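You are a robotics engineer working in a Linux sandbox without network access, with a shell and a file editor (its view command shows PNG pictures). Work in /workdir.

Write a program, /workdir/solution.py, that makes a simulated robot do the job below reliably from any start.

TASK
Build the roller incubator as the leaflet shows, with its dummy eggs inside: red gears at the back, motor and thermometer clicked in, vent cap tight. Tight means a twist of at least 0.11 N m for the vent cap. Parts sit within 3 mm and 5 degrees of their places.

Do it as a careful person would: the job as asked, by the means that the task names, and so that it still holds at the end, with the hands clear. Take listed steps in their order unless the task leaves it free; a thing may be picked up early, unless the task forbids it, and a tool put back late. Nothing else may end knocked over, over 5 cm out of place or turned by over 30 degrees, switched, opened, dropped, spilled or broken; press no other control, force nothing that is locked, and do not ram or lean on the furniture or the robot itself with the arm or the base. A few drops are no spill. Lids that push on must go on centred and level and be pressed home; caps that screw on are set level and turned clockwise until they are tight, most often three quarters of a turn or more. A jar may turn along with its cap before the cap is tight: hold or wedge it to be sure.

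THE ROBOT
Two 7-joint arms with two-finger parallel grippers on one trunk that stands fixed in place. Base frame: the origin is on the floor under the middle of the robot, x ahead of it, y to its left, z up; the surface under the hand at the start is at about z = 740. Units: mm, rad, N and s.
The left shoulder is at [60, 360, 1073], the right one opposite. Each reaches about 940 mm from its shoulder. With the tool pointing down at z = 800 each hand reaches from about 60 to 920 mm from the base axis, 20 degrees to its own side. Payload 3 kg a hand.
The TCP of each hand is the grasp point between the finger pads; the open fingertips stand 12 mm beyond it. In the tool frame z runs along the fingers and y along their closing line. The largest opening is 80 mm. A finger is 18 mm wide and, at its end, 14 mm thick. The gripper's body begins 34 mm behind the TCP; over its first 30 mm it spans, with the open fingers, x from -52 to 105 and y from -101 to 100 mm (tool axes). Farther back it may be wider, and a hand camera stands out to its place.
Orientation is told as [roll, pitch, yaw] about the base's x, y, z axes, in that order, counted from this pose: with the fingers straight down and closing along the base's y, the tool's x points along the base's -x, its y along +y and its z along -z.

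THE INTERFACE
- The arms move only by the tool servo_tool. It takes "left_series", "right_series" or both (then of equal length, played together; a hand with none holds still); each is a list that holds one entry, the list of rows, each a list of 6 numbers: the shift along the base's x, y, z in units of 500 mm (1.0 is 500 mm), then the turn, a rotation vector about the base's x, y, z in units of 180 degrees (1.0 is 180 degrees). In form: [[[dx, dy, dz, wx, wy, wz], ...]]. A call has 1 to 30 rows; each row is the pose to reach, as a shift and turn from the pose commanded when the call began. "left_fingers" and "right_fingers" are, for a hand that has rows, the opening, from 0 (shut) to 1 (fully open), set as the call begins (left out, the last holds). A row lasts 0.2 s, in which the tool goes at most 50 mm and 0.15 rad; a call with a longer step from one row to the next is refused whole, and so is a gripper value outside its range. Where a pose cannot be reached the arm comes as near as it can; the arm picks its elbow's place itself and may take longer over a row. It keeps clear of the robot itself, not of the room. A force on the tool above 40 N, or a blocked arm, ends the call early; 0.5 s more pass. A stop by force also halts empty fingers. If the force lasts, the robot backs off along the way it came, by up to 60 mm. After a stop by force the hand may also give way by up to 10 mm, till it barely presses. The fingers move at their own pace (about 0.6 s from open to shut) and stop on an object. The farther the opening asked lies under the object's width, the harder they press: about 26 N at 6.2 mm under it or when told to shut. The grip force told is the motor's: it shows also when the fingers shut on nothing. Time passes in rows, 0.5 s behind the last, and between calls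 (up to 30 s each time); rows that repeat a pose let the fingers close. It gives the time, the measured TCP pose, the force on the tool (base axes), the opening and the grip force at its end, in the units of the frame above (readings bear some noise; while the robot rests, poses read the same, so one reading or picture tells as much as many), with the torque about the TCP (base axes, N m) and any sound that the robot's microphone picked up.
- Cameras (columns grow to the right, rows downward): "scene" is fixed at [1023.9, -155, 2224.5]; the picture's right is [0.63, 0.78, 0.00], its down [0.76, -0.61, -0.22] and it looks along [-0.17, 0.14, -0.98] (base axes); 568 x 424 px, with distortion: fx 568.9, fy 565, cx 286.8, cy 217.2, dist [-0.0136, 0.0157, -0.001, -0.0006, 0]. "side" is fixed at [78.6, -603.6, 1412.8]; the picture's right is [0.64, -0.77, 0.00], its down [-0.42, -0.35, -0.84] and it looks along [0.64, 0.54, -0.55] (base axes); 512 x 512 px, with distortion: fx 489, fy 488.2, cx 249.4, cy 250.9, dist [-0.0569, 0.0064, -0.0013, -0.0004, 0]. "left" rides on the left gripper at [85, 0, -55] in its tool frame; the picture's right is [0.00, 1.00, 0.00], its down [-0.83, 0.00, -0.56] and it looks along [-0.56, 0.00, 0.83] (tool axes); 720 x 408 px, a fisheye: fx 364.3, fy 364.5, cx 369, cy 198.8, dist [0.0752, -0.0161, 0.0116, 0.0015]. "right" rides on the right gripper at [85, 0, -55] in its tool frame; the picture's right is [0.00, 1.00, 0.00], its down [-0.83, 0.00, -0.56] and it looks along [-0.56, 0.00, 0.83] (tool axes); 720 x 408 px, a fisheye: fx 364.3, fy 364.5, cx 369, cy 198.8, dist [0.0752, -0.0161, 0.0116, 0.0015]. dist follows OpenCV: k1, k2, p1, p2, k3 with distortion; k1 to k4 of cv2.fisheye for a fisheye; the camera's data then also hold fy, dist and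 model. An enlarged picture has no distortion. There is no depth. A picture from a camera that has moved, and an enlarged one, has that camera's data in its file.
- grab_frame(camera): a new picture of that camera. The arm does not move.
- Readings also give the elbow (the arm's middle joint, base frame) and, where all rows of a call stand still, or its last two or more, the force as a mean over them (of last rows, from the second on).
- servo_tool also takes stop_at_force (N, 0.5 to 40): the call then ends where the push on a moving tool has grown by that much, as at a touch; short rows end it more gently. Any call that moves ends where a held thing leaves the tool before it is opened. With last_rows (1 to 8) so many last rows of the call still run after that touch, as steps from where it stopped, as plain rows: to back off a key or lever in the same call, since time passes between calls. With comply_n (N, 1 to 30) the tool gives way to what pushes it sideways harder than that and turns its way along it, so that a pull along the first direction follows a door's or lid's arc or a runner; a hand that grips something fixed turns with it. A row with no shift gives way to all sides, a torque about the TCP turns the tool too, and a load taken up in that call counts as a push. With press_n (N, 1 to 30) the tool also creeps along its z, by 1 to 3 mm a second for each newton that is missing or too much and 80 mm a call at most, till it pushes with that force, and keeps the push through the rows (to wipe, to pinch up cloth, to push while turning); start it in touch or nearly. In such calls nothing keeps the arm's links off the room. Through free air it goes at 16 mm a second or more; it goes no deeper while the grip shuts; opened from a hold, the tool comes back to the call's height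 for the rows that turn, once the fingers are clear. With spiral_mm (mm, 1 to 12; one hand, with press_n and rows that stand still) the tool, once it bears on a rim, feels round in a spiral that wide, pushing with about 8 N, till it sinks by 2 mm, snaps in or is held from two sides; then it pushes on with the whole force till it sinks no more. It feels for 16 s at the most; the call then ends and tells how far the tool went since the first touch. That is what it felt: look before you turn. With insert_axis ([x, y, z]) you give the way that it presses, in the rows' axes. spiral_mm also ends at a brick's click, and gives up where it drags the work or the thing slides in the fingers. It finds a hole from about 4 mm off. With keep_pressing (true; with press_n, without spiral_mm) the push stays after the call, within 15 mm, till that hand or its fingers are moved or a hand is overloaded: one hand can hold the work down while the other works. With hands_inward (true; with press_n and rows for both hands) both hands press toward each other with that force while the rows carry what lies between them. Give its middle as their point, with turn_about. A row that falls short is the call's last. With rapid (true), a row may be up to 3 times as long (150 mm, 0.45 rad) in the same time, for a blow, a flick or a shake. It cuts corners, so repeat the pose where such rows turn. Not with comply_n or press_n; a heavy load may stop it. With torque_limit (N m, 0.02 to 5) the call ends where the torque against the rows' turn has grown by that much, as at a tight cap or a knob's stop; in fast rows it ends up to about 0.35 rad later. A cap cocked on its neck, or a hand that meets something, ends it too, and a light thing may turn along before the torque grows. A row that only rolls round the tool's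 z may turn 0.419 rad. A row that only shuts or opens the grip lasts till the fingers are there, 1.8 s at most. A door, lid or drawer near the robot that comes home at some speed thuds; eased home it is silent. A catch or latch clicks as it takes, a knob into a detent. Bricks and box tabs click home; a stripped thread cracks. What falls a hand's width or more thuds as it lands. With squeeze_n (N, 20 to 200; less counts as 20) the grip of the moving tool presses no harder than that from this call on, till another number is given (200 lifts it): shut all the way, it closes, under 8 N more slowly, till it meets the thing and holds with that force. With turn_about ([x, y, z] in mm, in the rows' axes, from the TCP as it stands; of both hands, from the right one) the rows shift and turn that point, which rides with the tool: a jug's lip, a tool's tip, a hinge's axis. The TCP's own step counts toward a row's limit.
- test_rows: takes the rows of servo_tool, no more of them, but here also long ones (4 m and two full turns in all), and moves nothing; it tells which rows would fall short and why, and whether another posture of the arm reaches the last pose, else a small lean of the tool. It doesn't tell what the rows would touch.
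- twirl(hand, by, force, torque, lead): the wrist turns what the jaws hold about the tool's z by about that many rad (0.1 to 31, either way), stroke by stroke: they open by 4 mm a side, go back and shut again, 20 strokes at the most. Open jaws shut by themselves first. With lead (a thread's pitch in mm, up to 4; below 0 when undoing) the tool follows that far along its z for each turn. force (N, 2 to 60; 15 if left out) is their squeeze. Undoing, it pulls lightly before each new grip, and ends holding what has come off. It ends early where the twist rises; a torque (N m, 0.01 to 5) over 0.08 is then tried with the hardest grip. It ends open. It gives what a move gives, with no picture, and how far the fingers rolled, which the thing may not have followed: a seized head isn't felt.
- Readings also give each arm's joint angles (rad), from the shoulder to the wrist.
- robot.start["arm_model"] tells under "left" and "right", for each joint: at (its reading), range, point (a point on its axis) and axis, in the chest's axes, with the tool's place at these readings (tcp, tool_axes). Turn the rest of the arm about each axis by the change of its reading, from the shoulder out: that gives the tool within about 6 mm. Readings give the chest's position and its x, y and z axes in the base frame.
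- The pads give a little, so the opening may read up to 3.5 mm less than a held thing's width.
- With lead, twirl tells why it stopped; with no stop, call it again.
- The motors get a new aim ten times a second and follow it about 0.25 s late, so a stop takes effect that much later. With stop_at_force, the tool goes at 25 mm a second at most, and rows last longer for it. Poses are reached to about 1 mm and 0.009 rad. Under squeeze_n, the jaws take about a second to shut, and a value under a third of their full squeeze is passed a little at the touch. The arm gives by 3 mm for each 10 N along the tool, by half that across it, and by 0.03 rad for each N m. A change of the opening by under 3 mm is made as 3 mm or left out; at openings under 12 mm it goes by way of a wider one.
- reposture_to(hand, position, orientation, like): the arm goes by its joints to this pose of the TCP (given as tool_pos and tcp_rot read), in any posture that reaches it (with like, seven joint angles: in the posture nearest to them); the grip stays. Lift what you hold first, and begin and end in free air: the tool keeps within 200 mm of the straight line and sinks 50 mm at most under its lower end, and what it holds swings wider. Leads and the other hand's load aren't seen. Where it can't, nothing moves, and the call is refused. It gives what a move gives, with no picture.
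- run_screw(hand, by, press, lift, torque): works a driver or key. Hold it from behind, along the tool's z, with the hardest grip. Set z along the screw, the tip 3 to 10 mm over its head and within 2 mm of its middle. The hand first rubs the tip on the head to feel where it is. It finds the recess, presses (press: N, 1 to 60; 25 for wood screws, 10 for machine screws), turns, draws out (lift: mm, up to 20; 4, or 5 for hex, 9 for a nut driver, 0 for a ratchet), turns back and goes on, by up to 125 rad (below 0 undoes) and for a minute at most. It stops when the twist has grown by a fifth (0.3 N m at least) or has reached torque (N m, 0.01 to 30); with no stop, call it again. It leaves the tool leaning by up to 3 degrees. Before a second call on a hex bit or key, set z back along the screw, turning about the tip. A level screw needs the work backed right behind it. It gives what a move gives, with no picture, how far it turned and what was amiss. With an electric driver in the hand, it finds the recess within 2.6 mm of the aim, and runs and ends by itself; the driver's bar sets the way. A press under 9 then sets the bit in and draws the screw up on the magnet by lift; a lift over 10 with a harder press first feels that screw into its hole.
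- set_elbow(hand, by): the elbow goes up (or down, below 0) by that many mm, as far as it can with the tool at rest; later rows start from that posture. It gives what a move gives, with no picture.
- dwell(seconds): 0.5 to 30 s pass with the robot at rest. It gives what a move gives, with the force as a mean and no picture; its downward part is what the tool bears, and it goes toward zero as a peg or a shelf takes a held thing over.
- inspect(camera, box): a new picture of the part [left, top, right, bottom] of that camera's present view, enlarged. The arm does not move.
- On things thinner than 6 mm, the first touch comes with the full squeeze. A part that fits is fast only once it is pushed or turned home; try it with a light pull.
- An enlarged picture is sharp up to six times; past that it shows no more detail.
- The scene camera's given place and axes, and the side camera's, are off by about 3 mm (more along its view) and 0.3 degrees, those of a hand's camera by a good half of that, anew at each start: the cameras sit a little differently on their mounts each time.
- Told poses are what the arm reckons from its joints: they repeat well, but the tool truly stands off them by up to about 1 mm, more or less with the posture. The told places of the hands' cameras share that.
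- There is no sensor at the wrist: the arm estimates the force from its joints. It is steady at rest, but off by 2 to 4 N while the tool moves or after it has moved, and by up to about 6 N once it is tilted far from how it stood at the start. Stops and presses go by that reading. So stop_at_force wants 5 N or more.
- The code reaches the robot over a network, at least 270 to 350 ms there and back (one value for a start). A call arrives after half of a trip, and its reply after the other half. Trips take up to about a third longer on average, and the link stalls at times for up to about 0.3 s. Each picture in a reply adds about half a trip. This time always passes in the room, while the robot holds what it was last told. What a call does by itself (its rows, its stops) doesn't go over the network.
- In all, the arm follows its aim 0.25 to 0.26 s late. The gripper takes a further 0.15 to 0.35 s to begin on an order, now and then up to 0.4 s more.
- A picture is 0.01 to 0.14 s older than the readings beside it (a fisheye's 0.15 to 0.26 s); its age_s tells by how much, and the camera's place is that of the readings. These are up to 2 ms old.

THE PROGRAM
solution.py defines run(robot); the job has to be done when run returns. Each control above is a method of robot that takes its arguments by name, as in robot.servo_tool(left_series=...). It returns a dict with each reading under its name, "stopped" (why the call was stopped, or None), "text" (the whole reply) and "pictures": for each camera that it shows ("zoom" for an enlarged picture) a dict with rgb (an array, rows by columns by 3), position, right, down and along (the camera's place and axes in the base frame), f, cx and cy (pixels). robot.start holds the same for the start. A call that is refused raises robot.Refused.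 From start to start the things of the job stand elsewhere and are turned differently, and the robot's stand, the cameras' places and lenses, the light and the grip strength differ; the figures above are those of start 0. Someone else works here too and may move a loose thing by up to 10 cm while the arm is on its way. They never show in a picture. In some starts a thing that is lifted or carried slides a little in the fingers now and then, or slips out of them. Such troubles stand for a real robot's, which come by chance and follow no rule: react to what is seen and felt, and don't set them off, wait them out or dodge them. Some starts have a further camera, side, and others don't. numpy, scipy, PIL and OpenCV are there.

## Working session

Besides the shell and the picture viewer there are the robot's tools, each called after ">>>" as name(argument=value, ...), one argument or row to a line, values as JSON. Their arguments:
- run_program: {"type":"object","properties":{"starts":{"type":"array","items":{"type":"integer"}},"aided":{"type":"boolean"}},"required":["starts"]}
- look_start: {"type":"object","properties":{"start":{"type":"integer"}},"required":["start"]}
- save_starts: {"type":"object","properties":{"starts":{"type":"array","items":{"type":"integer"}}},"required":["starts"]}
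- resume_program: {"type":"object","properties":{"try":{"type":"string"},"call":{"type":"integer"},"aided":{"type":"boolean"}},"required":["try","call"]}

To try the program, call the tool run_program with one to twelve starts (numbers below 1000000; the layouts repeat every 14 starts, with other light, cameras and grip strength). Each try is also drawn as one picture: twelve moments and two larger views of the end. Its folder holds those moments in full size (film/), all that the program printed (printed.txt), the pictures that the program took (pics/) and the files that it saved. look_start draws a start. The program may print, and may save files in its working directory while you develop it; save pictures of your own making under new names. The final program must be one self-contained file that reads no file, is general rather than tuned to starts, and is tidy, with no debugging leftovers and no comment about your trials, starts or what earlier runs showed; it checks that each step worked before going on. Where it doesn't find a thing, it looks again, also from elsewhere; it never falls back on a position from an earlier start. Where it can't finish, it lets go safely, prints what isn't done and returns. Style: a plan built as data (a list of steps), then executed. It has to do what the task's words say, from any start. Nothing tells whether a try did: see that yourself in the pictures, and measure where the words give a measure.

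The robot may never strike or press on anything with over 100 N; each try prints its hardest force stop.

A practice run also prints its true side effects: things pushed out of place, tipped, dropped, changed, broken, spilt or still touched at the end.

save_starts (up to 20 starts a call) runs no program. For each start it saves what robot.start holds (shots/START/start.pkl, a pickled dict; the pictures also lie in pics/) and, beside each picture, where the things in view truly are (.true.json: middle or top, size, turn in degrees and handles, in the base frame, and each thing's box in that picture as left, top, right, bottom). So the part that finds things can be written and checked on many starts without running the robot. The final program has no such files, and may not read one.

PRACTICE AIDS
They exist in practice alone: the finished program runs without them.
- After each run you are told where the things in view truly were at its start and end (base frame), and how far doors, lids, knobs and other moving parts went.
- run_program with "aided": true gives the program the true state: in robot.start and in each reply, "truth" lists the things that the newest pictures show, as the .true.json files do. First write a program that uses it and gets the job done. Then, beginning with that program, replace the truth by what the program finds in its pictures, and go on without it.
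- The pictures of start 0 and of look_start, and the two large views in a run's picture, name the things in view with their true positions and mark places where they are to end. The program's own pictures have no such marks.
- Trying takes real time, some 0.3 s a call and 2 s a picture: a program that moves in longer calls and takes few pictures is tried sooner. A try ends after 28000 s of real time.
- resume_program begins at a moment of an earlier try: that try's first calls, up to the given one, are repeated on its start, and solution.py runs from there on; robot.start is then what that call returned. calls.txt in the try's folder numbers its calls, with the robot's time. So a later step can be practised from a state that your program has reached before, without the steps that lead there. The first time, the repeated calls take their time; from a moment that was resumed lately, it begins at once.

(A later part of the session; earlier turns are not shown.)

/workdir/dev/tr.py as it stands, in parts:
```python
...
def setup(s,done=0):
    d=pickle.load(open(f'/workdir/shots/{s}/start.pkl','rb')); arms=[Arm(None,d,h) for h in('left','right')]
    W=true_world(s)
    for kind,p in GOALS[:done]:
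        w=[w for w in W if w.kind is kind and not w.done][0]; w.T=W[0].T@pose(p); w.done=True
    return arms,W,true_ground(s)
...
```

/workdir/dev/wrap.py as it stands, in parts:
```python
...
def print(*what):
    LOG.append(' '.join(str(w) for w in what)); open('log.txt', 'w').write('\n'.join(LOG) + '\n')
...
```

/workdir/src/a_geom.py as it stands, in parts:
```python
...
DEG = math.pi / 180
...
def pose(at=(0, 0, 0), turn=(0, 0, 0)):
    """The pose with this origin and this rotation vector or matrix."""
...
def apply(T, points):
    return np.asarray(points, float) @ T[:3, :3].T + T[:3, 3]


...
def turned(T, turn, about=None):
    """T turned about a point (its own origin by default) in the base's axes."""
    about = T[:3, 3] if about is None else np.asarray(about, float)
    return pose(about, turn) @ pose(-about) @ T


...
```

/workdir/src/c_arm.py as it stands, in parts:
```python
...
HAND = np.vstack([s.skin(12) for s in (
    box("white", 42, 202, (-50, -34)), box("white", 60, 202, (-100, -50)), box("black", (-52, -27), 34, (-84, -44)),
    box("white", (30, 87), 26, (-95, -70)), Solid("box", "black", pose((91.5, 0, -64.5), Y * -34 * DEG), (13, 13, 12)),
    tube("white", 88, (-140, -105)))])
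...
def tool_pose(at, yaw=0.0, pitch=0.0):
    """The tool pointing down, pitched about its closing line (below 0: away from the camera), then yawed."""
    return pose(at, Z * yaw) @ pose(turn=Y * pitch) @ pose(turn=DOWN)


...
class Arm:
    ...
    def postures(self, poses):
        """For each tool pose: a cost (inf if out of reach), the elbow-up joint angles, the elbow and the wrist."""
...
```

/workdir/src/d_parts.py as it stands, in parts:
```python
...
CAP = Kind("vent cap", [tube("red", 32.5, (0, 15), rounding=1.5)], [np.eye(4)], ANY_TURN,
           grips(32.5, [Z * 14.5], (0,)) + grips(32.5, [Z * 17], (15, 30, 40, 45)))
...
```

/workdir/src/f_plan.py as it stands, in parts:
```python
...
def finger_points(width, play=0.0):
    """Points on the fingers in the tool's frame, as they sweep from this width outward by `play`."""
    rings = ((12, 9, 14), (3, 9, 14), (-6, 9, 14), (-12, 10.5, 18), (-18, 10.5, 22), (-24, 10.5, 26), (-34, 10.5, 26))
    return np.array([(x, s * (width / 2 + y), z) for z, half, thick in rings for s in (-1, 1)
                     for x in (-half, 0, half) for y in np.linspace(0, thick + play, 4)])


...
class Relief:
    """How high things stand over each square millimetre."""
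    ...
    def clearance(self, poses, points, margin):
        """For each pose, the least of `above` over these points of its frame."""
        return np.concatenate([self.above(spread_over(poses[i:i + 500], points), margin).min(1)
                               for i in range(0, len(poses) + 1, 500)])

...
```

```bash
cd /workdir; cat src/h_job.py; cat dev/wrap.py dev/mk.sh dev/build.sh dev/dry.py
```

```text
# ---------------------------------------------------------------- handling

NUDGES = [np.array((x, y, 0.0)) for x, y in ((0, 0), (1.5, 1.5), (-1.5, -1.5), (1.5, -1.5))]
CAP_TWIST, CAP_PITCH = 0.17, 2.5
LANDMARKS = Kind("base", [Solid(s.kind, "clear" if s.colour in ("yellow", "brass") else s.colour, s.frame, s.half, s.bore)
                          for s in BASE.solids])


def raised(tool, by):
    """The tool drawn up, straight as far as the fingers' closing line allows."""
    return shifted(tool, unit(Z - tool[:3, 1] * tool[2, 1]) * by)


def above(arm, tool):
    return arm.T[2, 3] - tool[2, 3]


class Handler(Bench):
    def pick(self, thing, hop):
        """Grip the thing and lift it clear; False if it is not where the plan took it to be."""
        arm, grip = hop.arm, hop.grip
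        self.travel(arm, shifted(raised(thing.T @ hop.pick @ grip.T, 25), Z * (HOVER - 25)), opening=OPEN)
        if not self.still_there(arm, thing):
            return False
        tool = thing.T @ hop.pick @ grip.T
        arm.fingers(grip.width + 2 * hop.pick_play)
        arm.move(raised(tool, 25))
        stopped = arm.move(tool, stop_at_force=7)["stopped"]
        if gap(arm.T, tool)[0] > 3.5:
            raise Trouble(f"the fingers met something on their way to the {thing.kind.name}")
        if stopped:
            arm.move(shifted(arm.T, Z))
        arm.fingers(0)
        note("  grip", bool(stopped), arm.T[:3, 3] - tool[:3, 3], arm.width, grip.width, arm.reading("force"))
        if not -4.5 < arm.width - grip.width < 1.5:
            raise Trouble(f"the fingers missed the {thing.kind.name}")
        held = pose(apply(inv(arm.T), tool[:3, 3]) * [1, 0, 1]) @ inv(grip.T)
        thing.hold = Hold(self.look(arm), thing.kind, held, self.bodies(thing))
        arm.go(shifted(arm.T, Z * 25), pace=12)
        return True

    def let_go(self, arm, opening):
        """Open the fingers this far and draw the hand up; then open them fully."""
        arm.fingers(opening)
        arm.move(raised(arm.T, 25), pace=12)
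        arm.move(shifted(arm.T, Z * (HOVER - 25)))
        arm.fingers(OPEN)

    def aim(self, thing, hop, site=None):
        """The tool pose that brings the held thing to the hop's end, by a fresh look at the thing and at the site."""
        arm, target = hop.arm, hop.put
        if arm.width < hop.grip.width - 5:
            raise Trouble(f"the {thing.kind.name} slipped out")
        picture = self.look(arm)
        thing.hold.follow(picture)
        thing.T = picture.tool @ thing.hold.T
        note("  truth", thing)
        if site:
            kind = LANDMARKS if site.kind is BASE else site.kind
            seen = refine([picture], kind, site.T, (0.5, 0.5, 0.1, 1e-4, 1e-4, 0.001), self.bodies(site), coarse=2)
            note("  site", round(seen.score, 2), seen.T[:3, 3] - site.T[:3, 3])
            if seen.score > 0.3:
                target = seen.T @ inv(site.T) @ target
        return target @ inv(thing.hold.T)

    def set_down(self, thing, hop):
        """Put the held thing down, loose, at the hop's end."""
        self.travel(hop.arm, shifted(hop.put @ inv(thing.hold.T), Z * 22), thing)
        tool = self.aim(thing, hop)
        hop.arm.go(shifted(tool, Z * 10))
        hop.arm.move(shifted(tool, -Z * 3), stop_at_force=6)
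        note("  set", hop.arm.T[:3, 3] - tool[:3, 3], hop.arm.reading("force"), hop.arm.width)
        thing.T, thing.hold = hop.put, None
        self.let_go(hop.arm, hop.grip.width + 2 * hop.put_play)
        self.still_there(hop.arm, thing)

    def install(self, thing, hop, step):
        """Lower the held thing into its seat, make it fast as the step says, let go and check it."""
        arm, site = hop.arm, self.of(step.on)[0]
        self.travel(arm, shifted(hop.put @ inv(thing.hold.T), Z * (step.entry + 20)), thing)
        for nudge in NUDGES:
            tool, arm.clicks = shifted(self.aim(thing, hop, site), nudge), 0
            arm.go(shifted(tool, Z * (step.entry + 8)))
            arm.move(shifted(tool, -Z * 3), stop_at_force=6)
            note("  set", arm.T[:3, 3] - tool[:3, 3], arm.reading("force"), arm.width)
            for _ in range(2):
                if step.short < above(arm, tool) < step.entry + 5:
                    arm.feel(10)
                    note("  felt", arm.T[:3, 3] - tool[:3, 3], rotvec(arm.T @ inv(tool)) / DEG, arm.reading("force"))
            if above(arm, tool) <= step.short:
                break
            arm.go(shifted(arm.T, Z * (step.entry + 20 - above(arm, tool))), pace=12)
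        else:
            raise Trouble(f"the {thing.kind.name} won't go in")
        thing.T, thing.hold = hop.put, None
        fast = step.finish(self, thing, hop, tool)
        thing.done = self.in_place(arm, thing) and fast
        if not thing.done:
            raise Trouble(f"the {thing.kind.name} does not sit right")

    def release(self, thing, hop, home):
        """Leave the seated thing as it is."""
        self.let_go(hop.arm, hop.grip.width + 2 * hop.put_play)
        return True

    def click(self, thing, hop, home):
        """Press the seated thing down till it clicks: in the grip, and failing that harder, with the fingertips on its top."""
        arm = hop.arm
        for _ in range(2):
            if not arm.clicks:
                arm.feel(30)
                note("  press", arm.T[:3, 3] - home[:3, 3], rotvec(arm.T @ inv(home)) / DEG, arm.reading("force"))
        self.release(thing, hop, home)
        if arm.clicks:
            return True
        tips, top = apply(home, finger_points(0)), apply(thing.T, Z * skin(thing.kind, 5)[:, 2].max())
        tool = shifted(home, top - tips[tips[:, 2] < tips[:, 2].min() + 1].mean(0))
        arm.fingers(0)
        arm.go(shifted(tool, Z * 25))
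        arm.move(shifted(tool, -Z * 14), stop_at_force=33)
        note("  push", arm.T[:3, 3] - tool[:3, 3], arm.reading("force"))
        down = above(arm, tool) < 1
        self.let_go(arm, 0)
        return arm.clicks > 0 or down

    def screw(self, thing, hop, home):
        """Turn the seated cap till it is tight; it has to be all the way down by then."""
        arm, tight = hop.arm, False
        for _ in range(4):
            stopped = arm.call("twirl", hand=arm.name, by=12, force=20, torque=CAP_TWIST, lead=CAP_PITCH)["stopped"]
            note("  twirl", arm.T[:3, 3] - home[:3, 3], arm.reading("torque"), arm.readings["fingers rolled"])
            if stopped:
                tight = "torque" in stopped and abs(above(arm, home)) < 4
                if "torque" in stopped and not tight:
                    arm.call("twirl", hand=arm.name, by=-24, force=20, lead=-CAP_PITCH)
                break
        self.release(thing, hop, home)
        return tight

    def in_place(self, arm, thing):
        """Whether the pictures show the thing at its place: one from where the hand stands, or else close ones."""
        for views in (lambda: [self.look(arm)], lambda: self.close_views(middle(thing.kind, thing.T))):
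            pictures = views()
            spread = (1, 1, 0.1, 0.005, 0.005, 0.02) if len(pictures) == 1 else (1.5, 1.5, 1, 0.02, 0.02, 0.02)
            seen = refine(pictures, thing.kind, thing.T, spread, self.bodies(thing), coarse=1.5)
            far, turn = difference(thing.kind, seen.T, thing.T)
            note("  left", round(seen.score, 2), seen.T[:3, 3] - thing.T[:3, 3], rotvec(seen.T @ inv(thing.T)) / DEG)
            note("  truth", thing)
            if seen.score > (SURE if len(pictures) == 1 else LIKELY) and far < 2.5 and turn < 4 * DEG:
                thing.T = seen.T
                return True
        return False

    def slide(self, thing, drag):
        """Draw the thing over the table with the shut fingertips on its top."""
        arm, before = drag.arm, thing.T
        self.travel(arm, shifted(drag.tool, Z * HOVER), opening=OPEN)
        if not self.still_there(arm, thing):
            return
        tool = shifted(drag.tool, middle(thing.kind, thing.T) - middle(thing.kind, before))
        arm.fingers(0)
        arm.move(shifted(tool, Z * 10))
        arm.move(shifted(tool, -Z * 4), stop_at_force=6)
        pressed = shifted(arm.T, -Z * 2)
        note("  touch", arm.T[:3, 3] - tool[:3, 3], arm.reading("force"))
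        arm.move(pressed, shifted(pressed, drag.way), pace=8)
        note("  slid", drag.way, arm.reading("force"))
        self.let_go(arm, 0)
        thing.T = shifted(thing.T, drag.way)
        self.still_there(arm, thing)

    def make(self, thing, move, step=None):
        """Carry out a drag or a hop. If it goes wrong, free the hand and find the thing again."""
        arm, origin = move.arm, thing.T
        try:
            if isinstance(move, Drag):
                self.slide(thing, move)
            elif self.pick(thing, move):
                origin = thing.T
                self.install(thing, move, step) if move.last else self.set_down(thing, move)
        except Trouble as trouble:
            print(f"Trying again, as {trouble}.")
            dropped = thing.hold and arm.width < move.grip.width - 5
            if isinstance(move, Hop) and not dropped:
                thing.setbacks[move.choice] += 1
            if thing.hold and not dropped:
                return self.set_down(thing, move._replace(put=origin @ move.pick, put_play=move.pick_play))
            if dropped:
                thing.T, thing.hold = shifted(origin, (arm.T[:3, 3] - middle(thing.kind, origin)) * [1, 1, 0]), None
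            if arm.width < OPEN - 3:
                self.let_go(arm, arm.width if isinstance(move, Drag) else move.grip.width + 2 * move.pick_play)
            self.find(thing, [thing.T])

    def next_move(self, things, goal, straight):
        """The cheapest thing to take toward the goal, with its first hop, or failing that a drag."""
        reliefs = {thing: self.relief(thing) for thing in things}
        planners = (lambda t, r: r.route(self.arms, t, [goal], (), straight),
                    lambda t, r: r.route(self.arms, t, [goal], r.stations(self.arms, t.kind), straight),
                    lambda t, r: None if r.can_hold(self.arms, t.kind, t.T) else r.drag(self.arms, t.kind, t.T))
        for planner, bearable in zip(planners, (10, np.inf, np.inf)):
            moves = [(thing, planner(thing, relief)) for thing, relief in reliefs.items()]
            moves = [(thing, move) for thing, move in moves if move and move.cost < bearable]
            if moves:
                return min(moves, key=lambda pair: pair[1].cost)
        for thing in things:
            for other in self.things:
                if other.kind.grips and not other.done and 0 < gap(other.T, thing.T)[0] < 300 \
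                        and self.relief(thing, other).can_hold(self.arms, thing.kind, thing.T):
                    move = self.aside(other, lambda places: [gap(T, thing.T)[0] > 320 for T in places])
                    if move:
                        return other, move
        raise Trouble(f"there is no way to bring the {things[0].kind.name}")

    def aside(self, thing, suit):
        """A move that takes the thing, the same side up, toward one of the free places that `suit` approves of."""
        relief = self.relief(thing)
        places = [T for T in relief.stations(self.arms, thing.kind) if T[2, :3] @ thing.T[2, :3] > 0.9]
        places = [T for T, suits in zip(places, suit(places) if places else ()) if suits]
        hop = places and relief.route(self.arms, thing, places)
        if hop:
            return hop._replace(last=False)
        return None if relief.can_hold(self.arms, thing.kind, thing.T) else relief.drag(self.arms, thing.kind, thing.T)

    def goal(self, step):
        site = self.of(step.on)[0]
        return (site.T if site.done or step.on is BASE else self.things[0].T @ pose(Z * 40)) @ pose(step.at)

    def fit(self, step):
        """Bring one part to its place."""
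        for _ in range(14):
            thing, move = self.next_move([t for t in self.of(step.kind) if not t.done], self.goal(step), step.kind is CAP)
            note("move", thing, move)
            self.make(thing, move, step)
            if thing.done:
                return
        raise Trouble(f"the {step.kind.name} did not get to its place")

    def fetch_early(self, plan):
        """Move aside those parts that the growing incubator would shut in."""
        for kind in dict.fromkeys(step.kind for step in plan):
            last = max(i for i, step in enumerate(plan) if step.kind is kind)
            built = [Thing(step.kind, self.goal(step)) for step in plan[:last]]
            for thing in self.of(kind):
                gone = {step.kind for step in plan[:last + 1]}
                later = Relief(self.ground, built + [t for t in self.things if t.kind not in gone])
                for _ in range(5):
                    if later.can_hold(self.arms, kind, thing.T):
                        break
                    move = self.aside(thing, lambda places: later.holds(self.arms, kind, places)[0].min((1, 2)) < 2)
                    if not move:
                        break
                    note("early", thing, move)
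                    self.make(thing, move)

    def stand_down(self):
        """Lower whatever a hand still holds till it bears, let go, and take both hands clear."""
        for arm in self.arms:
            try:
                if any(thing.hold for thing in self.things) and 2 < arm.width < OPEN - 3:
                    arm.move(shifted(arm.T, Z * (TABLE - arm.T[2, 3])), stop_at_force=6)
                    self.let_go(arm, arm.width + 10)
                self.park(arm)
            except (Trouble, self.robot.Refused) as trouble:
                print(f"The {arm.name} hand stays where it is, as {trouble}.")


# ---------------------------------------------------------------- the job

# Each step: the part, what it goes on, where (mm, in that thing's frame), how deep it slides in,
# how much of that may be left to the finish, and how it is finished.
Step = namedtuple("Step", "kind on at entry short finish", defaults=(2, Handler.release))
PLAN = [
    Step(POT, BASE, (-45, -92, 40), 10),
    Step(PAN, BASE, (-8, 26, 40), 6),
    Step(MOTOR, BASE, (45, -92, 40), 12, 10, Handler.click),
    *[Step(ROLLER, BASE, (0, y, 78), 13) for y in SLOTS],
    *[Step(BAR, BASE, (x, 26, 85), 9) for x in (68, -68)],
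    *[Step(EGG, BASE, (x, y, 99.8), 4) for x, y in ((24.3, 26), (-30.5, 70), (-30.5, -18))],
    Step(COVER, BASE, (0, 0, 40), 10),
    Step(THERMOMETER, COVER, (0, -92, 98), 28, 24, Handler.click),
    Step(CAP, COVER, (0, 92, 91), 10, 7.7, Handler.screw),
]


def run(robot):
    handler, to_do = Handler(robot), list(PLAN)
    try:
        handler.survey()
        handler.fetch_early(PLAN)
        while to_do:
            handler.fit(to_do[0])
            to_do.pop(0)
        print("The incubator is built.")
    except (Trouble, robot.Refused) as trouble:
        print(f"Giving up, as {trouble}. Not fitted: {', '.join(step.kind.name for step in to_do)}.")
    finally:
        handler.stand_down()


import pickle, time, traceback, os
np.set_printoptions(precision=1, suppress=True, linewidth=200)
KINDS = {k.name: k for k in (POT, PAN, MOTOR, ROLLER, BAR, EGG, COVER, THERMOMETER, CAP, BASE, RACK, CRADLE, STAND)}
RESUME = None
import builtins
LOG = []
def print(*what):
    LOG.append(' '.join(str(w) for w in what)); open('log.txt', 'w').write('\n'.join(LOG) + '\n')
class Counting:
    def __init__(self, robot):
        self.robot, self.start, self.Refused, self.n, self.looks, self.h = robot, robot.start, robot.Refused, 0, {}, None
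    def __getattr__(self, name):
        def call(**k):
            self.n += 1
            r = getattr(self.robot, name)(**k)
            for line in r['text'].split('\n'):
                if not line.startswith(('left', 'right', 'chest', 'time', 'stop', 'fingers rolled', 'strokes')) and name != 'grab_frame' and line.strip(): print(f'      #{self.n} {name}:', line[:200])
            if r.get('stopped') and 'as much as was asked' not in r['stopped']: print(f'      #{self.n} {name} stopped:', r['stopped'].split(';')[0][:200], [np.array(r[a + '_tool_pos']) for a in ('left', 'right')])
            if name == 'grab_frame' and self.h:
                self.truth = r.get('truth')
                self.looks[self.n] = dict(hand=k['camera'], state=state(self.h), truth=r.get('truth'))
            return r
        return call
def state(h):
    return dict(things=[(t.kind.name, t.T, dict(done=t.done, held=t.hold.T if t.hold else None)) for t in h.things], mounts=[a.mount for a in h.arms],
                readings={k: v for k, v in h.readings.items() if k not in ('pictures', 'truth', 'text')})
def restore(h, d):
    h.readings.update(d['readings']); h.things = []
    for n, T, v in d['things']:
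        h.things.append(Thing(KINDS[n], T)); vars(h.things[-1]).update(v)
    for a, m in zip(h.arms, d['mounts']): a.mount = m
    if 'ground' in d: h.ground = np.kron(d['ground'], np.ones((5, 5), np.float32))
def describe(thing, move):
    def lean(T):
        return round(math.copysign(math.acos(min(1, -T[2, 2])), -T[2, 0]) / DEG)
    if isinstance(move, Drag):
        return f"DRAG {move.arm.name[0]}{lean(move.tool)} {move.way[:2].round()}"
    return f"{move.arm.name[0]}{lean(thing.T @ move.pick @ move.grip.T)}>{lean(move.put @ move.grip.T)} w{move.grip.width}" \
        f" [{move.cost:.0f}]" + ("" if move.last else f" via {move.put[:2, 3].round()}")
def note(*what):
    if what[0] in ('move', 'early'): what = (what[0], what[1].kind.name, describe(*what[1:]))
    if what[0].strip() == 'truth':
        t = what[1]; P = apply(t.T, skin(t.kind, 3)); L = apply(inv(t.T), P); c = apply(t.T, (L.min(0) + L.max(0)) / 2)
        O = [o for o in C.truth or () if t.kind.name.split()[-1] == o['name'].split()[-1]]
        if not O: return
        o = min(O, key=lambda o: np.linalg.norm(c - o['centre'])); what = ('   TRUE-est', o['centre'] - c, 'yaw', o['yaw'], 'tilt', o.get('tilt'))
    print(f'{C.n:4d}', *what)
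def run(robot):
    global C
    C = Counting(robot); first = -2; t0 = time.time()
    if RESUME:
        d = pickle.load(open(RESUME, 'rb')); C.start = dict(d['readings']); C.n = d['n']; first = d['next']
    h = C.h = Handler(C)
    if RESUME: restore(h, d)
    try:
        for k in range(first, len(PLAN)):
            pickle.dump(dict(state(h), ground=h.ground[::5, ::5], n=C.n, next=k), open(f'state{k}.pkl', 'wb'))
            print(f'== {k} call {C.n} t={h.readings["time"]:.0f} real={time.time()-t0:.0f}')
            h.survey() if k == -2 else h.fetch_early(PLAN) if k == -1 else h.fit(PLAN[k])
        h.stand_down()
        print('ALL DONE', C.n, round(h.readings['time']), round(time.time() - t0))
    except Exception:
        print(traceback.format_exc(limit=-3)); print('FAILED', k, C.n, repr(__import__('sys').exc_info()[1])[:150])
    builtins.print('\n'.join(l[:110] for l in LOG if 'Trying' in l)[-500:]); builtins.print(LOG[-1])
    pickle.dump(C.looks, open('looks.pkl', 'wb'))
#!/bin/bash
# mk.sh [state.pkl]: development build, optionally resuming from a saved state
cd /workdir; cat src/*.py dev/wrap.py > solution.py
if [ -n "$1" ]; then sed -i "s#^RESUME = None#RESUME = '/workdir/$1'#" solution.py; python3 -c "import pickle;print('call',pickle.load(open('$1','rb'))['n'])"; fi
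python3 -m py_compile solution.py
#!/bin/bash
# the final form: src/*.py without the development notes
cd /workdir; cat src/*.py | sed -E '/^ *note\(.*\)$/d' > solution.py; python3 -m py_compile solution.py && wc -l solution.py; grep -n "note(" solution.py
exec(open('/workdir/dev/tr.py').read())
def note(*w):
    global line
    line+=' | '+('E ' if w[0]=='early' else '')+w[1].kind.name.split()[-1][:3]+' '+describe(*w[1:])+(f'z{w[2].grip.T[2,3]:.0f}' if w[1].kind is BAR and isinstance(w[2],Hop) else '')
class Dry(Handler):
    def __init__(s,k): s.arms,s.things,s.ground=setup(k)
    def pick(s,t,h): return True
    def set_down(s,t,h): t.T=h.put
    def install(s,t,h,step): t.T=h.put; t.done=True
    def slide(s,t,d): t.T=shifted(t.T,d.way)
for s in map(int,sys.argv[1:]):
    line=f'{s}:'; t0=time.time(); h=Dry(s); h.fetch_early(PLAN)
    for st in PLAN:
        try: h.fit(st)
        except Trouble as e:
            line+=f' | FAIL {st.kind.name}'; t=[t for t in h.of(st.kind) if not t.done][0]; t.T=h.goal(st); t.done=True
    import re
    line=re.sub(r' w[\d.]+| \[[0-8]\]|\.(?=[ \]])','',line); line=re.sub(r'([lr])(-?\d+)>\2(?!\d)',r'\1\2',line); line=re.sub(r' via \[[^\]]*\]',' via',line)
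    print(line,f'{time.time()-t0:.0f}s',flush=True)
```

```bash
cd /workdir; cat dev/tr.py; cat /tmp/t13.py; cat dev/show.py dev/hand.py dev/t_survey.py; ls runs | tail -30; ls shots
```

```text
import json,pickle,glob,time,sys
exec(''.join(open(f).read() for f in sorted(glob.glob('/workdir/src/*.py'))))
np.set_printoptions(precision=2,suppress=True,linewidth=200)
def true_things(t):
    out=[]
    for o in t:
        c=np.array(o['centre'],float); y=o['yaw']*DEG; n=o['name']; tl=o.get('tilt',0); g=np.r_[c[:2],TABLE]
        if 'pan' in n: out.append((PAN,pose(g,Z*(y+math.pi/2))))
        if 'pot' in n: out.append((POT,pose(g)))
        if 'bar' in n: out.append((BAR,pose(g,Z*(y+math.pi/2))))
        if 'dummy' in n: out.append((EGG,pose(c,Z*(y+math.pi/2))))
        if 'roller' in n and 'rack' not in n: out.append((ROLLER,pose(c,Z*(y+math.pi/2))))
        if 'cover' in n: out.append((COVER,pose(g,Z*(y+math.pi/2))))
        if 'motor' in n: out.append((MOTOR,pose(g,Z*(y+math.pi/2))@lying(17,X*90*DEG,24)))
        if 'vent cap' in n: out.append((CAP,pose(g)))
        if 'stem' in n and tl>170: out.append((THERMOMETER,pose(g)@THERMOMETER.rests[0]))
        if 'stand' in n: out.append((STAND,pose(g)))
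    return out
def truth(s):
    seen={}
    for f in glob.glob(f'/workdir/shots/{s%14}/pics/*.true.json')+glob.glob(f'/workdir/shots/{s%14+14}/pics/*.true.json'):
        t=json.load(open(f)); t=t if isinstance(t,list) else t['things']
        for o in t: seen[(o['name'],tuple(np.round(np.array(o['centre'])/4)))]=o
    out=[]
    for o in seen.values():
        if not any(q['name']==o['name'] and np.linalg.norm(np.subtract(q['centre'],o['centre']))<8 for q in out): out.append(o)
    return out
def survey(s):
    d=pickle.load(open(f'/workdir/shots/{s}/start.pkl','rb')); arms=[Arm(None,d,h) for h in('left','right')]; P=[]
    for q in pickle.load(open(f'/workdir/runs/010_start{s}/survey.pkl','rb')):
        p=Picture(q,[(finger_shadow(q['width']),q['tool'])]); p.tool=q['tool']; p.arm=arms[q['hand']=='right']; p.tag=q['tag']; P.append(p)
    return arms,P
def draw(p,bodies,k=2,step=2,cols=((255,0,255),(0,255,255),(0,255,0))):
    im=cv2.resize(p.rgb[:,:,::-1],None,fx=k,fy=k,interpolation=cv2.INTER_CUBIC)
    for i,(S,T) in enumerate(bodies):
        e=outline(p,S,T,step,[b for b in bodies if b[1] is not T])
        for u,v in p.project(apply(T,e.points)): cv2.circle(im,(int(((u+.5)*k-.5)*16),int(((v+.5)*k-.5)*16)),12,cols[0],-1,cv2.LINE_AA,4)
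    return im
BASE_Y={9:-5,11:-5,3:95,7:95,8:145}
def true_world(s):
    t=truth(s); W=[Thing(BASE,pose((763,BASE_Y.get(s%14,45),TABLE)))]+[Thing(k,T) for k,T in true_things(t)]
    for o in t:
        if 'stem' in o['name'] and o['tilt']<170:
            W.append(Thing(THERMOMETER,pose((*o['centre'][:2],o['centre'][2]-16),Z*{0:1.95,1:-1.05}[s%14])@lying(16,X*90*DEG,-7.5)))
    for part,holder in((ROLLER,RACK),(EGG,CRADLE)):
        Q=[w for w in W if w.kind is part]; c=np.array([w.T[:3,3] for w in Q]); d=c[c[:,1].argmax()]-c[c[:,1].argmin()]
        H=pose((*c.mean(0)[:2],TABLE),Z*math.atan2(-d[0],d[1])); W.append(Thing(holder,H))
        for i,w in enumerate(sorted(Q,key=lambda w:w.T[1,3])): w.T=H@holder.seats[i][1]@HALF_TURN[part is ROLLER and i==1]
    return W
def true_ground(s):
    import os
    if os.path.exists(f'/workdir/runs/010_start{s}'):
        arms,P=survey(s); return ground_map(P,true_world(s))
    g=np.full(MAP_HIGH-MAP_LOW,TALL,np.float32); y=BASE_Y.get(s%14,45)+780
    g[:,y-675:y+690]=np.nan; g[255:,y-610:y+625]=TABLE; g[670:,y-190:y+240]=np.minimum(TALL,TABLE+30+4*np.arange(180))[:,None]
    return g
GOALS=[(POT,(-45,-92,40)),(PAN,(-8,26,40)),(MOTOR,(45,-92,40))]+[(ROLLER,(0,y,78)) for y in SLOTS]+[(BAR,(68,26,85)),(BAR,(-68,26,85))]+[(EGG,p) for p in((-30.5,70,99.8),(24.3,26,99.8),(-30.5,-18,99.8))]+[(COVER,(0,0,40)),(THERMOMETER,(0,-92,138)),(CAP,(0,92,134))]
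def why(R,arms,kind,T,tag='',limit=14):
    tools=(T@np.array(kind.turns)@np.array([g.T for g in kind.grips])[:,None]); out=[]
    for gi,g in enumerate(kind.grips):
        for t in tools[gi]:
            if abs(t[2,1])>0.2 or t[2,2]>-math.cos(STEEPEST): continue
            f=R.clearance(t[None],finger_points(g.width,2.5),2)[0]; h=R.clearance(t[None],HAND,5)[0]
            for a in arms:
                c,q,el,wr=a.postures(t[None]); L=R.above(np.array([t[:3,3]-207*t[:3,2],wr[0],(2*wr[0]+el[0])/3]),45).min()-75
                d=np.linalg.norm(wr[0]-a.shoulder)
                out.append((int(f<=1)+int(h<=3)+int(L<0)+int(not np.isfinite(c[0])),d,f"{a.name[0]} g{gi} at{g.T[:3,3].round()} lean{math.copysign(math.acos(min(1,-t[2,2])),-t[2,0])/DEG:.0f} yaw{a.lean_and_yaw(t)[1]/DEG:.0f} fing{f:.1f} hand{h:.1f} link{L:.0f} ik{c[0]:.1f} d{d:.0f} q7 {q[0,6]:.1f}"))
    print(tag,kind.name,T[:3,3]); [print('   ',o[2]) for o in sorted(out,key=lambda o:o[0]+max(o[1]-712,0)/30)[:limit]]
def setup(s,done=0):
    d=pickle.load(open(f'/workdir/shots/{s}/start.pkl','rb')); arms=[Arm(None,d,h) for h in('left','right')]
    W=true_world(s)
    for kind,p in GOALS[:done]:
        w=[w for w in W if w.kind is kind and not w.done][0]; w.T=W[0].T@pose(p); w.done=True
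    return arms,W,true_ground(s)
KINDS = {k.name: k for k in (POT, PAN, MOTOR, ROLLER, BAR, EGG, COVER, THERMOMETER, CAP, BASE, RACK, CRADLE, STAND)}
_looks={}
def shot(run,n):
    "picture of call n of a run, with the things as believed then"
    run=glob.glob(f'/workdir/runs/{run}*')[0]
    if run not in _looks: _looks[run]=pickle.load(open(run+'/looks.pkl','rb'))
    L=_looks[run][n]; d=L['state']; arms=[Arm(None,d['readings'],h) for h in('left','right')]
    for a,m in zip(arms,d['mounts']): a.mount=m
    a=arms[L['hand']=='right']; F=sorted((f[:-4] for f in glob.glob(run+'/pics/*.png') if '/000_' not in f),key=lambda f:int(f.split('/')[-1].split('_')[0])); f=F[len(F)-len(_looks[run])+list(_looks[run]).index(n)]
    data=json.load(open(f+'.json')); data['rgb']=cv2.imread(f+'.png')[:,:,::-1]
    p=Picture(data,[(finger_shadow(a.width),a.T)]); p.tool,p.arm=a.T,a; p.T=a.camera(p,a.mount); W=[]
    for k,T,v in d['things']: W.append(Thing(KINDS[k],T)); vars(W[-1]).update(v)
    p.truth=L.get('truth'); return p,W
def run_survey(run):
    "a run's survey pictures, calibrated, and the base's pose"
    shot(run,min(pickle.load(open(glob.glob(f'/workdir/runs/{run}*')[0]+'/looks.pkl','rb')))); L=_looks[glob.glob(f'/workdir/runs/{run}*')[0]]
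    ns=[n for n in L if not L[n]['state']['things']]; P=[shot(run,n)[0] for n in ns]
    arms=[Arm(None,L[ns[0]]['state']['readings'],h) for h in('left','right')]
    for p in P: p.arm=arms[p.arm.name=='right']
    base=calibrate(arms,P,sightings(P[:4],BASE,SEARCH_LOW,SEARCH_HIGH,count=2)[0].T)
    return arms,P,base.T
def mapim(h):
    im=cv2.applyColorMap(np.uint8(np.clip((np.nan_to_num(h,nan=TABLE)-TABLE)/280,0,1)**.5*255),cv2.COLORMAP_TURBO); im[np.isnan(h)]=255
    return np.ascontiguousarray(im[::-2,::-2])
def load_state(f):
    d=pickle.load(open(f,'rb')); h=Handler.__new__(Handler); h.readings=d['readings']; h.robot=None
    h.arms=[Arm(None,h.readings,n) for n in('left','right')]; h.things=[]
    for n,T,v in d['things']: h.things.append(Thing(KINDS[n],T)); h.things[-1].done=v['done']
    h.ground=np.kron(d['ground'],np.ones((5,5),np.float32)); return h
def describe(thing, move):
    def lean(T):
        return round(math.copysign(math.acos(min(1, -T[2, 2])), -T[2, 0]) / DEG)
    if isinstance(move, Drag):
        return f"DRAG {move.arm.name[0]}{lean(move.tool)} {move.way[:2].round()}"
    return f"{move.arm.name[0]}{lean(thing.T @ move.pick @ move.grip.T)}>{lean(move.put @ move.grip.T)} w{move.grip.width}" \
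        f" [{move.cost:.0f}]" + ("" if move.last else f" via {move.put[:2, 3].round()}")
def note(*w): pass
exec(open('/workdir/dev/tr.py').read())
arms,P,B=run_survey('015_start0'); h=load_state('runs/015_start0/state-1.pkl')
O=[t.body for t in h.things if t.kind is not THERMOMETER]
print([o for o in shot('015_start0',3)[0].truth if 'therm' in o['name']])
v=Overhead(P,SEARCH_LOW,SEARCH_HIGH,O); bare=Relief(h.ground,[])
R=[s for rest in THERMOMETER.rests for s in v.candidates(THERMOMETER,rest)]
for s in distinct(THERMOMETER,R,25): print(round(s.score,2),s.T[:3,3],s.T[:3,2],overlaps(THERMOMETER,s.T,O),bare.above(middle(THERMOMETER,s.T),45))
ims=[]
for p in best_views(P,THERMOMETER,pose((711,378,750)),2):
    u,w=p.project(np.array([700,370,760.])).astype(int); ims.append(cv2.resize(np.pad(p.rgb,((60,60),(60,60),(0,0)))[w:w+120,u:u+120,::-1],None,fx=4,fy=4,interpolation=cv2.INTER_CUBIC))
m=cv2.resize(mapim(h.relief().height),(int(480*1600/850),480))
cv2.imwrite('/tmp/s.png',np.hstack(ims+[m]))
exec(open('/workdir/dev/tr.py').read())
# show.py run cols zoom n1 n2 ... (n with r suffix: raw)
run,cols,k=sys.argv[1],int(sys.argv[2]),float(sys.argv[3]); ims=[]
for n in sys.argv[4:]:
    p,W=shot(run,int(n.strip('r'))); B=[(w.kind.solids,p.tool@w.held if getattr(w,'held',None) is not None else w.T) for w in W]
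    im=draw(p,[] if 'r' in n else B,k,3); cv2.putText(im,n,(4,20),0,0.7,(0,255,255),2); ims.append(im)
while len(ims)%cols: ims.append(ims[0]*0)
cv2.imwrite('/tmp/s.png',np.vstack([np.hstack(ims[i:i+cols]) for i in range(0,len(ims),cols)]))
import sys,re,glob,numpy as np
for run in sys.argv[1:]:
  for f in sorted(glob.glob(f'/workdir/runs/{run}*/log.txt')):
    L=open(f).read().split('\n'); mv=''
    for i,l in enumerate(L):
        if ' move ' in l or ' early ' in l: mv=' '.join(l.split()[2:6])
        m=re.match(r'\s*(\d+)\s+in hand (\d+) ([\d.]+) \[(.*)\] (\S+)',l)
        if m and 'TRUE' in L[i+1]:
            s=np.array(m[4].split(),float); t=float(m[5]); e=np.array(re.search(r'\[(.*)\]',L[i+1])[1].split(),float); tilt=L[i+1].split()[-1]
            if np.linalg.norm(s)>1.2 or abs(t)>1.5 or np.linalg.norm(e)>2.2 or 2<int(tilt)%90<88: print(f.split('/')[-2],m[1],mv,'| n',m[2],m[3],s,t,'| err',e,'tilt',tilt)

import pickle
def run(robot):
    rd=dict(robot.start); arms=[Arm(robot,rd,n) for n in('left','right')]; saved=[]
    def look(a,tag):
        d=robot.grab_frame(camera=a.name)['pictures'][a.name]
        saved.append(dict(d,tool=a.T,hand=a.name,width=a.width,tag=tag))
        return Picture(d,[(finger_shadow(a.width),a.T)])
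    def park(a): a.go(tool_pose([480,a.side*400,1100]))
    P=[]
    for a in arms:
        for x,y in((690,400),(660,200)):
            a.go(tool_pose([x,a.side*y,1080],0,10*DEG),opening=80 if y>300 else 0); P.append(look(a,'survey'))
        park(a)
    B=sightings(P[1::2],BASE,(650,-150),(880,300),count=1)[0]; print(B.score,B.T[:3,3])
    c=apply(B.T,Z*50)
    for a in arms:
        az=math.atan2(*(c-a.shoulder)[1::-1])
        for yaw,dist in((-55,300),(0,220),(55,300)):
            for pitch in(5,-5,-15,-25,-35):
                T=tool_pose((0,0,0),az+yaw*DEG,pitch*DEG); T[:3,3]=c-apply(T,CAMERA_AT+CAMERA_ALONG*dist)
                if a.reaches(T) and T[2,3]>880: break
            print(a.name,yaw,pitch,T[:3,3].round())
            a.go(T,opening=80); look(a,'base')
        park(a)
    pickle.dump(saved,open('survey.pkl','wb'))
013_start12
013_start13
013_start2
013_start3
013_start5
013_start9
014_start0
014_start10
014_start11
014_start12
014_start2
014_start3
014_start4
014_start5
014_start6
014_start7
014_start8
014_start9
015_start0
015_start10
015_start12
015_start13
015_start19
015_start2
015_start3
015_start4
015_start6
015_start7
015_start8
015_start9
0
1
10
11
12
13
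14
15
16
17
18
19
2
20
21
22
23
24
25
26
27
3
4
5
6
7
8
9
```

```bash
cd /workdir; export OMP_NUM_THREADS=1 OPENBLAS_NUM_THREADS=1; cat > /tmp/t20.py <<'E'
exec(open('/workdir/dev/tr.py').read())
arms,W,G=setup(1); cap=[w for w in W if w.kind is CAP][0]; print(cap.T[:3,3],arms[0].shoulder,[(w.kind.name,w.T[:2,3].round()) for w in W if w.T[0,3]>800])
R=Relief(G,[w for w in W if w is not cap]); a=arms[0]
out=[]
for opening,side in ((0,0),(80,1),(80,-1)):
  tools=[];tags=[]
  for yaw in range(-60,61,5):
    for flip in (0,180):
      for lean in range(15,50,3):
        for roll in (-12,-8,-4,0,4,8):
          for dx,dy in ((0,0),(10,0),(-10,0),(0,10),(7,7),(-7,7)):
            T=tool_pose((0,0,0),(yaw+flip)*DEG,(-lean if not flip else lean)*DEG); T=turned(T,apply(pose(turn=Z*yaw*DEG),X)*roll*DEG)
            tip=apply(T,(9*(-1 if not flip else 1),side*(opening/2+7),12)); T[:3,3]=cap.T[:3,3]+(dx,dy,15)-tip
            tools.append(T); tags.append((opening,side,yaw,flip,lean,roll,dx,dy))
  tools=np.array(tools); c=np.concatenate([a.postures(tools[i:i+3000])[0] for i in range(0,len(tools),3000)]); ok=np.flatnonzero(np.isfinite(c))
  f=R.clearance(tools[ok],finger_points(opening),2); 
  for m in (1,3,5):
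    h=R.clearance(tools[ok],HAND,m); s=np.minimum(h,f*3); k=np.argsort(-s)[:4]
    print(opening,side,'margin',m,[(tags[ok[i]][2:],round(float(h[i]),1),round(float(f[i]),1),round(float(c[ok[i]]),1)) for i in k])
E
python3 /tmp/t20.py
```

```text
[910. 153. 740.] [  60.   359.9 1072.9] [('egg roller', array([ 832., -149.])), ('egg roller', array([ 843., -191.])), ('egg roller', array([ 855., -234.])), ('egg roller', array([ 866., -277.])), ('keeper bar', array([856., 306.])), ('vent cap', array([910., 153.])), ('roller rack', array([ 849., -213.]))]
0 0 margin 1 [((-5, 180, 24, -12, 0, 10), -0.4, 4.9, 1.7), ((10, 0, 18, -12, -10, 0), -8.1, 6.6, 1.8), ((15, 0, 18, -12, -10, 0), -8.4, 6.5, 1.7), ((0, 0, 21, -8, -10, 0), -9.1, 6.7, 1.6)]
0 0 margin 3 [((10, 0, 18, -12, -10, 0), -9.9, 6.6, 1.8), ((-5, 180, 24, -12, 0, 10), -9.9, 4.9, 1.7), ((5, 0, 21, -12, -7, 7), -10.2, 5.8, 1.5), ((5, 0, 21, -8, -7, 7), -11.5, 6.7, 1.7)]
0 0 margin 5 [((5, 0, 21, -8, -7, 7), -11.5, 6.7, 1.7), ((5, 0, 21, -12, -7, 7), -12.8, 5.8, 1.5), ((10, 0, 18, -12, -10, 0), -13.6, 6.6, 1.8), ((15, 0, 21, -12, -7, 7), -13.7, 5.8, 1.5)]
80 1 margin 1 [((0, 180, 27, 0, 10, 0), 11.9, 6.8, 1.7), ((5, 180, 21, 0, 0, 10), 9.4, 8.5, 1.6), ((0, 180, 21, 0, 0, 10), 9.4, 8.5, 1.7), ((5, 180, 18, 0, -7, 7), 7.6, 9.4, 1.6)]
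80 1 margin 3 [((5, 180, 21, 0, 0, 10), 9.4, 8.5, 1.6), ((0, 180, 21, 0, 0, 10), 9.4, 8.5, 1.7), ((10, 180, 18, -4, 0, 10), 7.2, 2.4, 1.6), ((0, 180, 18, -4, -7, 7), 6.5, 2.4, 1.7)]
80 1 margin 5 [((0, 180, 24, 0, 7, 7), 6.3, 7.7, 1.8), ((5, 180, 21, 4, 0, 10), 5.5, 8.1, 1.7), ((5, 180, 21, -4, 0, 10), 8.1, 1.5, 1.5), ((0, 180, 21, -4, 0, 10), 3.0, 1.5, 1.7)]
80 -1 margin 1 [((0, 0, 27, 0, 10, 0), 11.9, 6.8, 1.7), ((0, 0, 21, 0, 0, 10), 9.4, 8.5, 1.7), ((5, 0, 21, 0, 0, 10), 9.4, 8.5, 1.6), ((5, 0, 18, 0, -7, 7), 7.6, 9.4, 1.6)]
80 -1 margin 3 [((5, 0, 21, 0, 0, 10), 9.4, 8.5, 1.6), ((0, 0, 21, 0, 0, 10), 9.4, 8.5, 1.7), ((0, 0, 18, -4, -7, 7), 6.5, 2.4, 1.7), ((0, 0, 24, 0, 7, 7), 6.3, 7.7, 1.8)]
80 -1 margin 5 [((0, 0, 24, 0, 7, 7), 6.3, 7.7, 1.8), ((5, 0, 21, -4, 0, 10), 8.1, 1.5, 1.5), ((0, 0, 27, 0, 10, 0), 3.0, 6.8, 1.7), ((0, 0, 21, -4, 0, 10), 3.0, 1.5, 1.7)]
```

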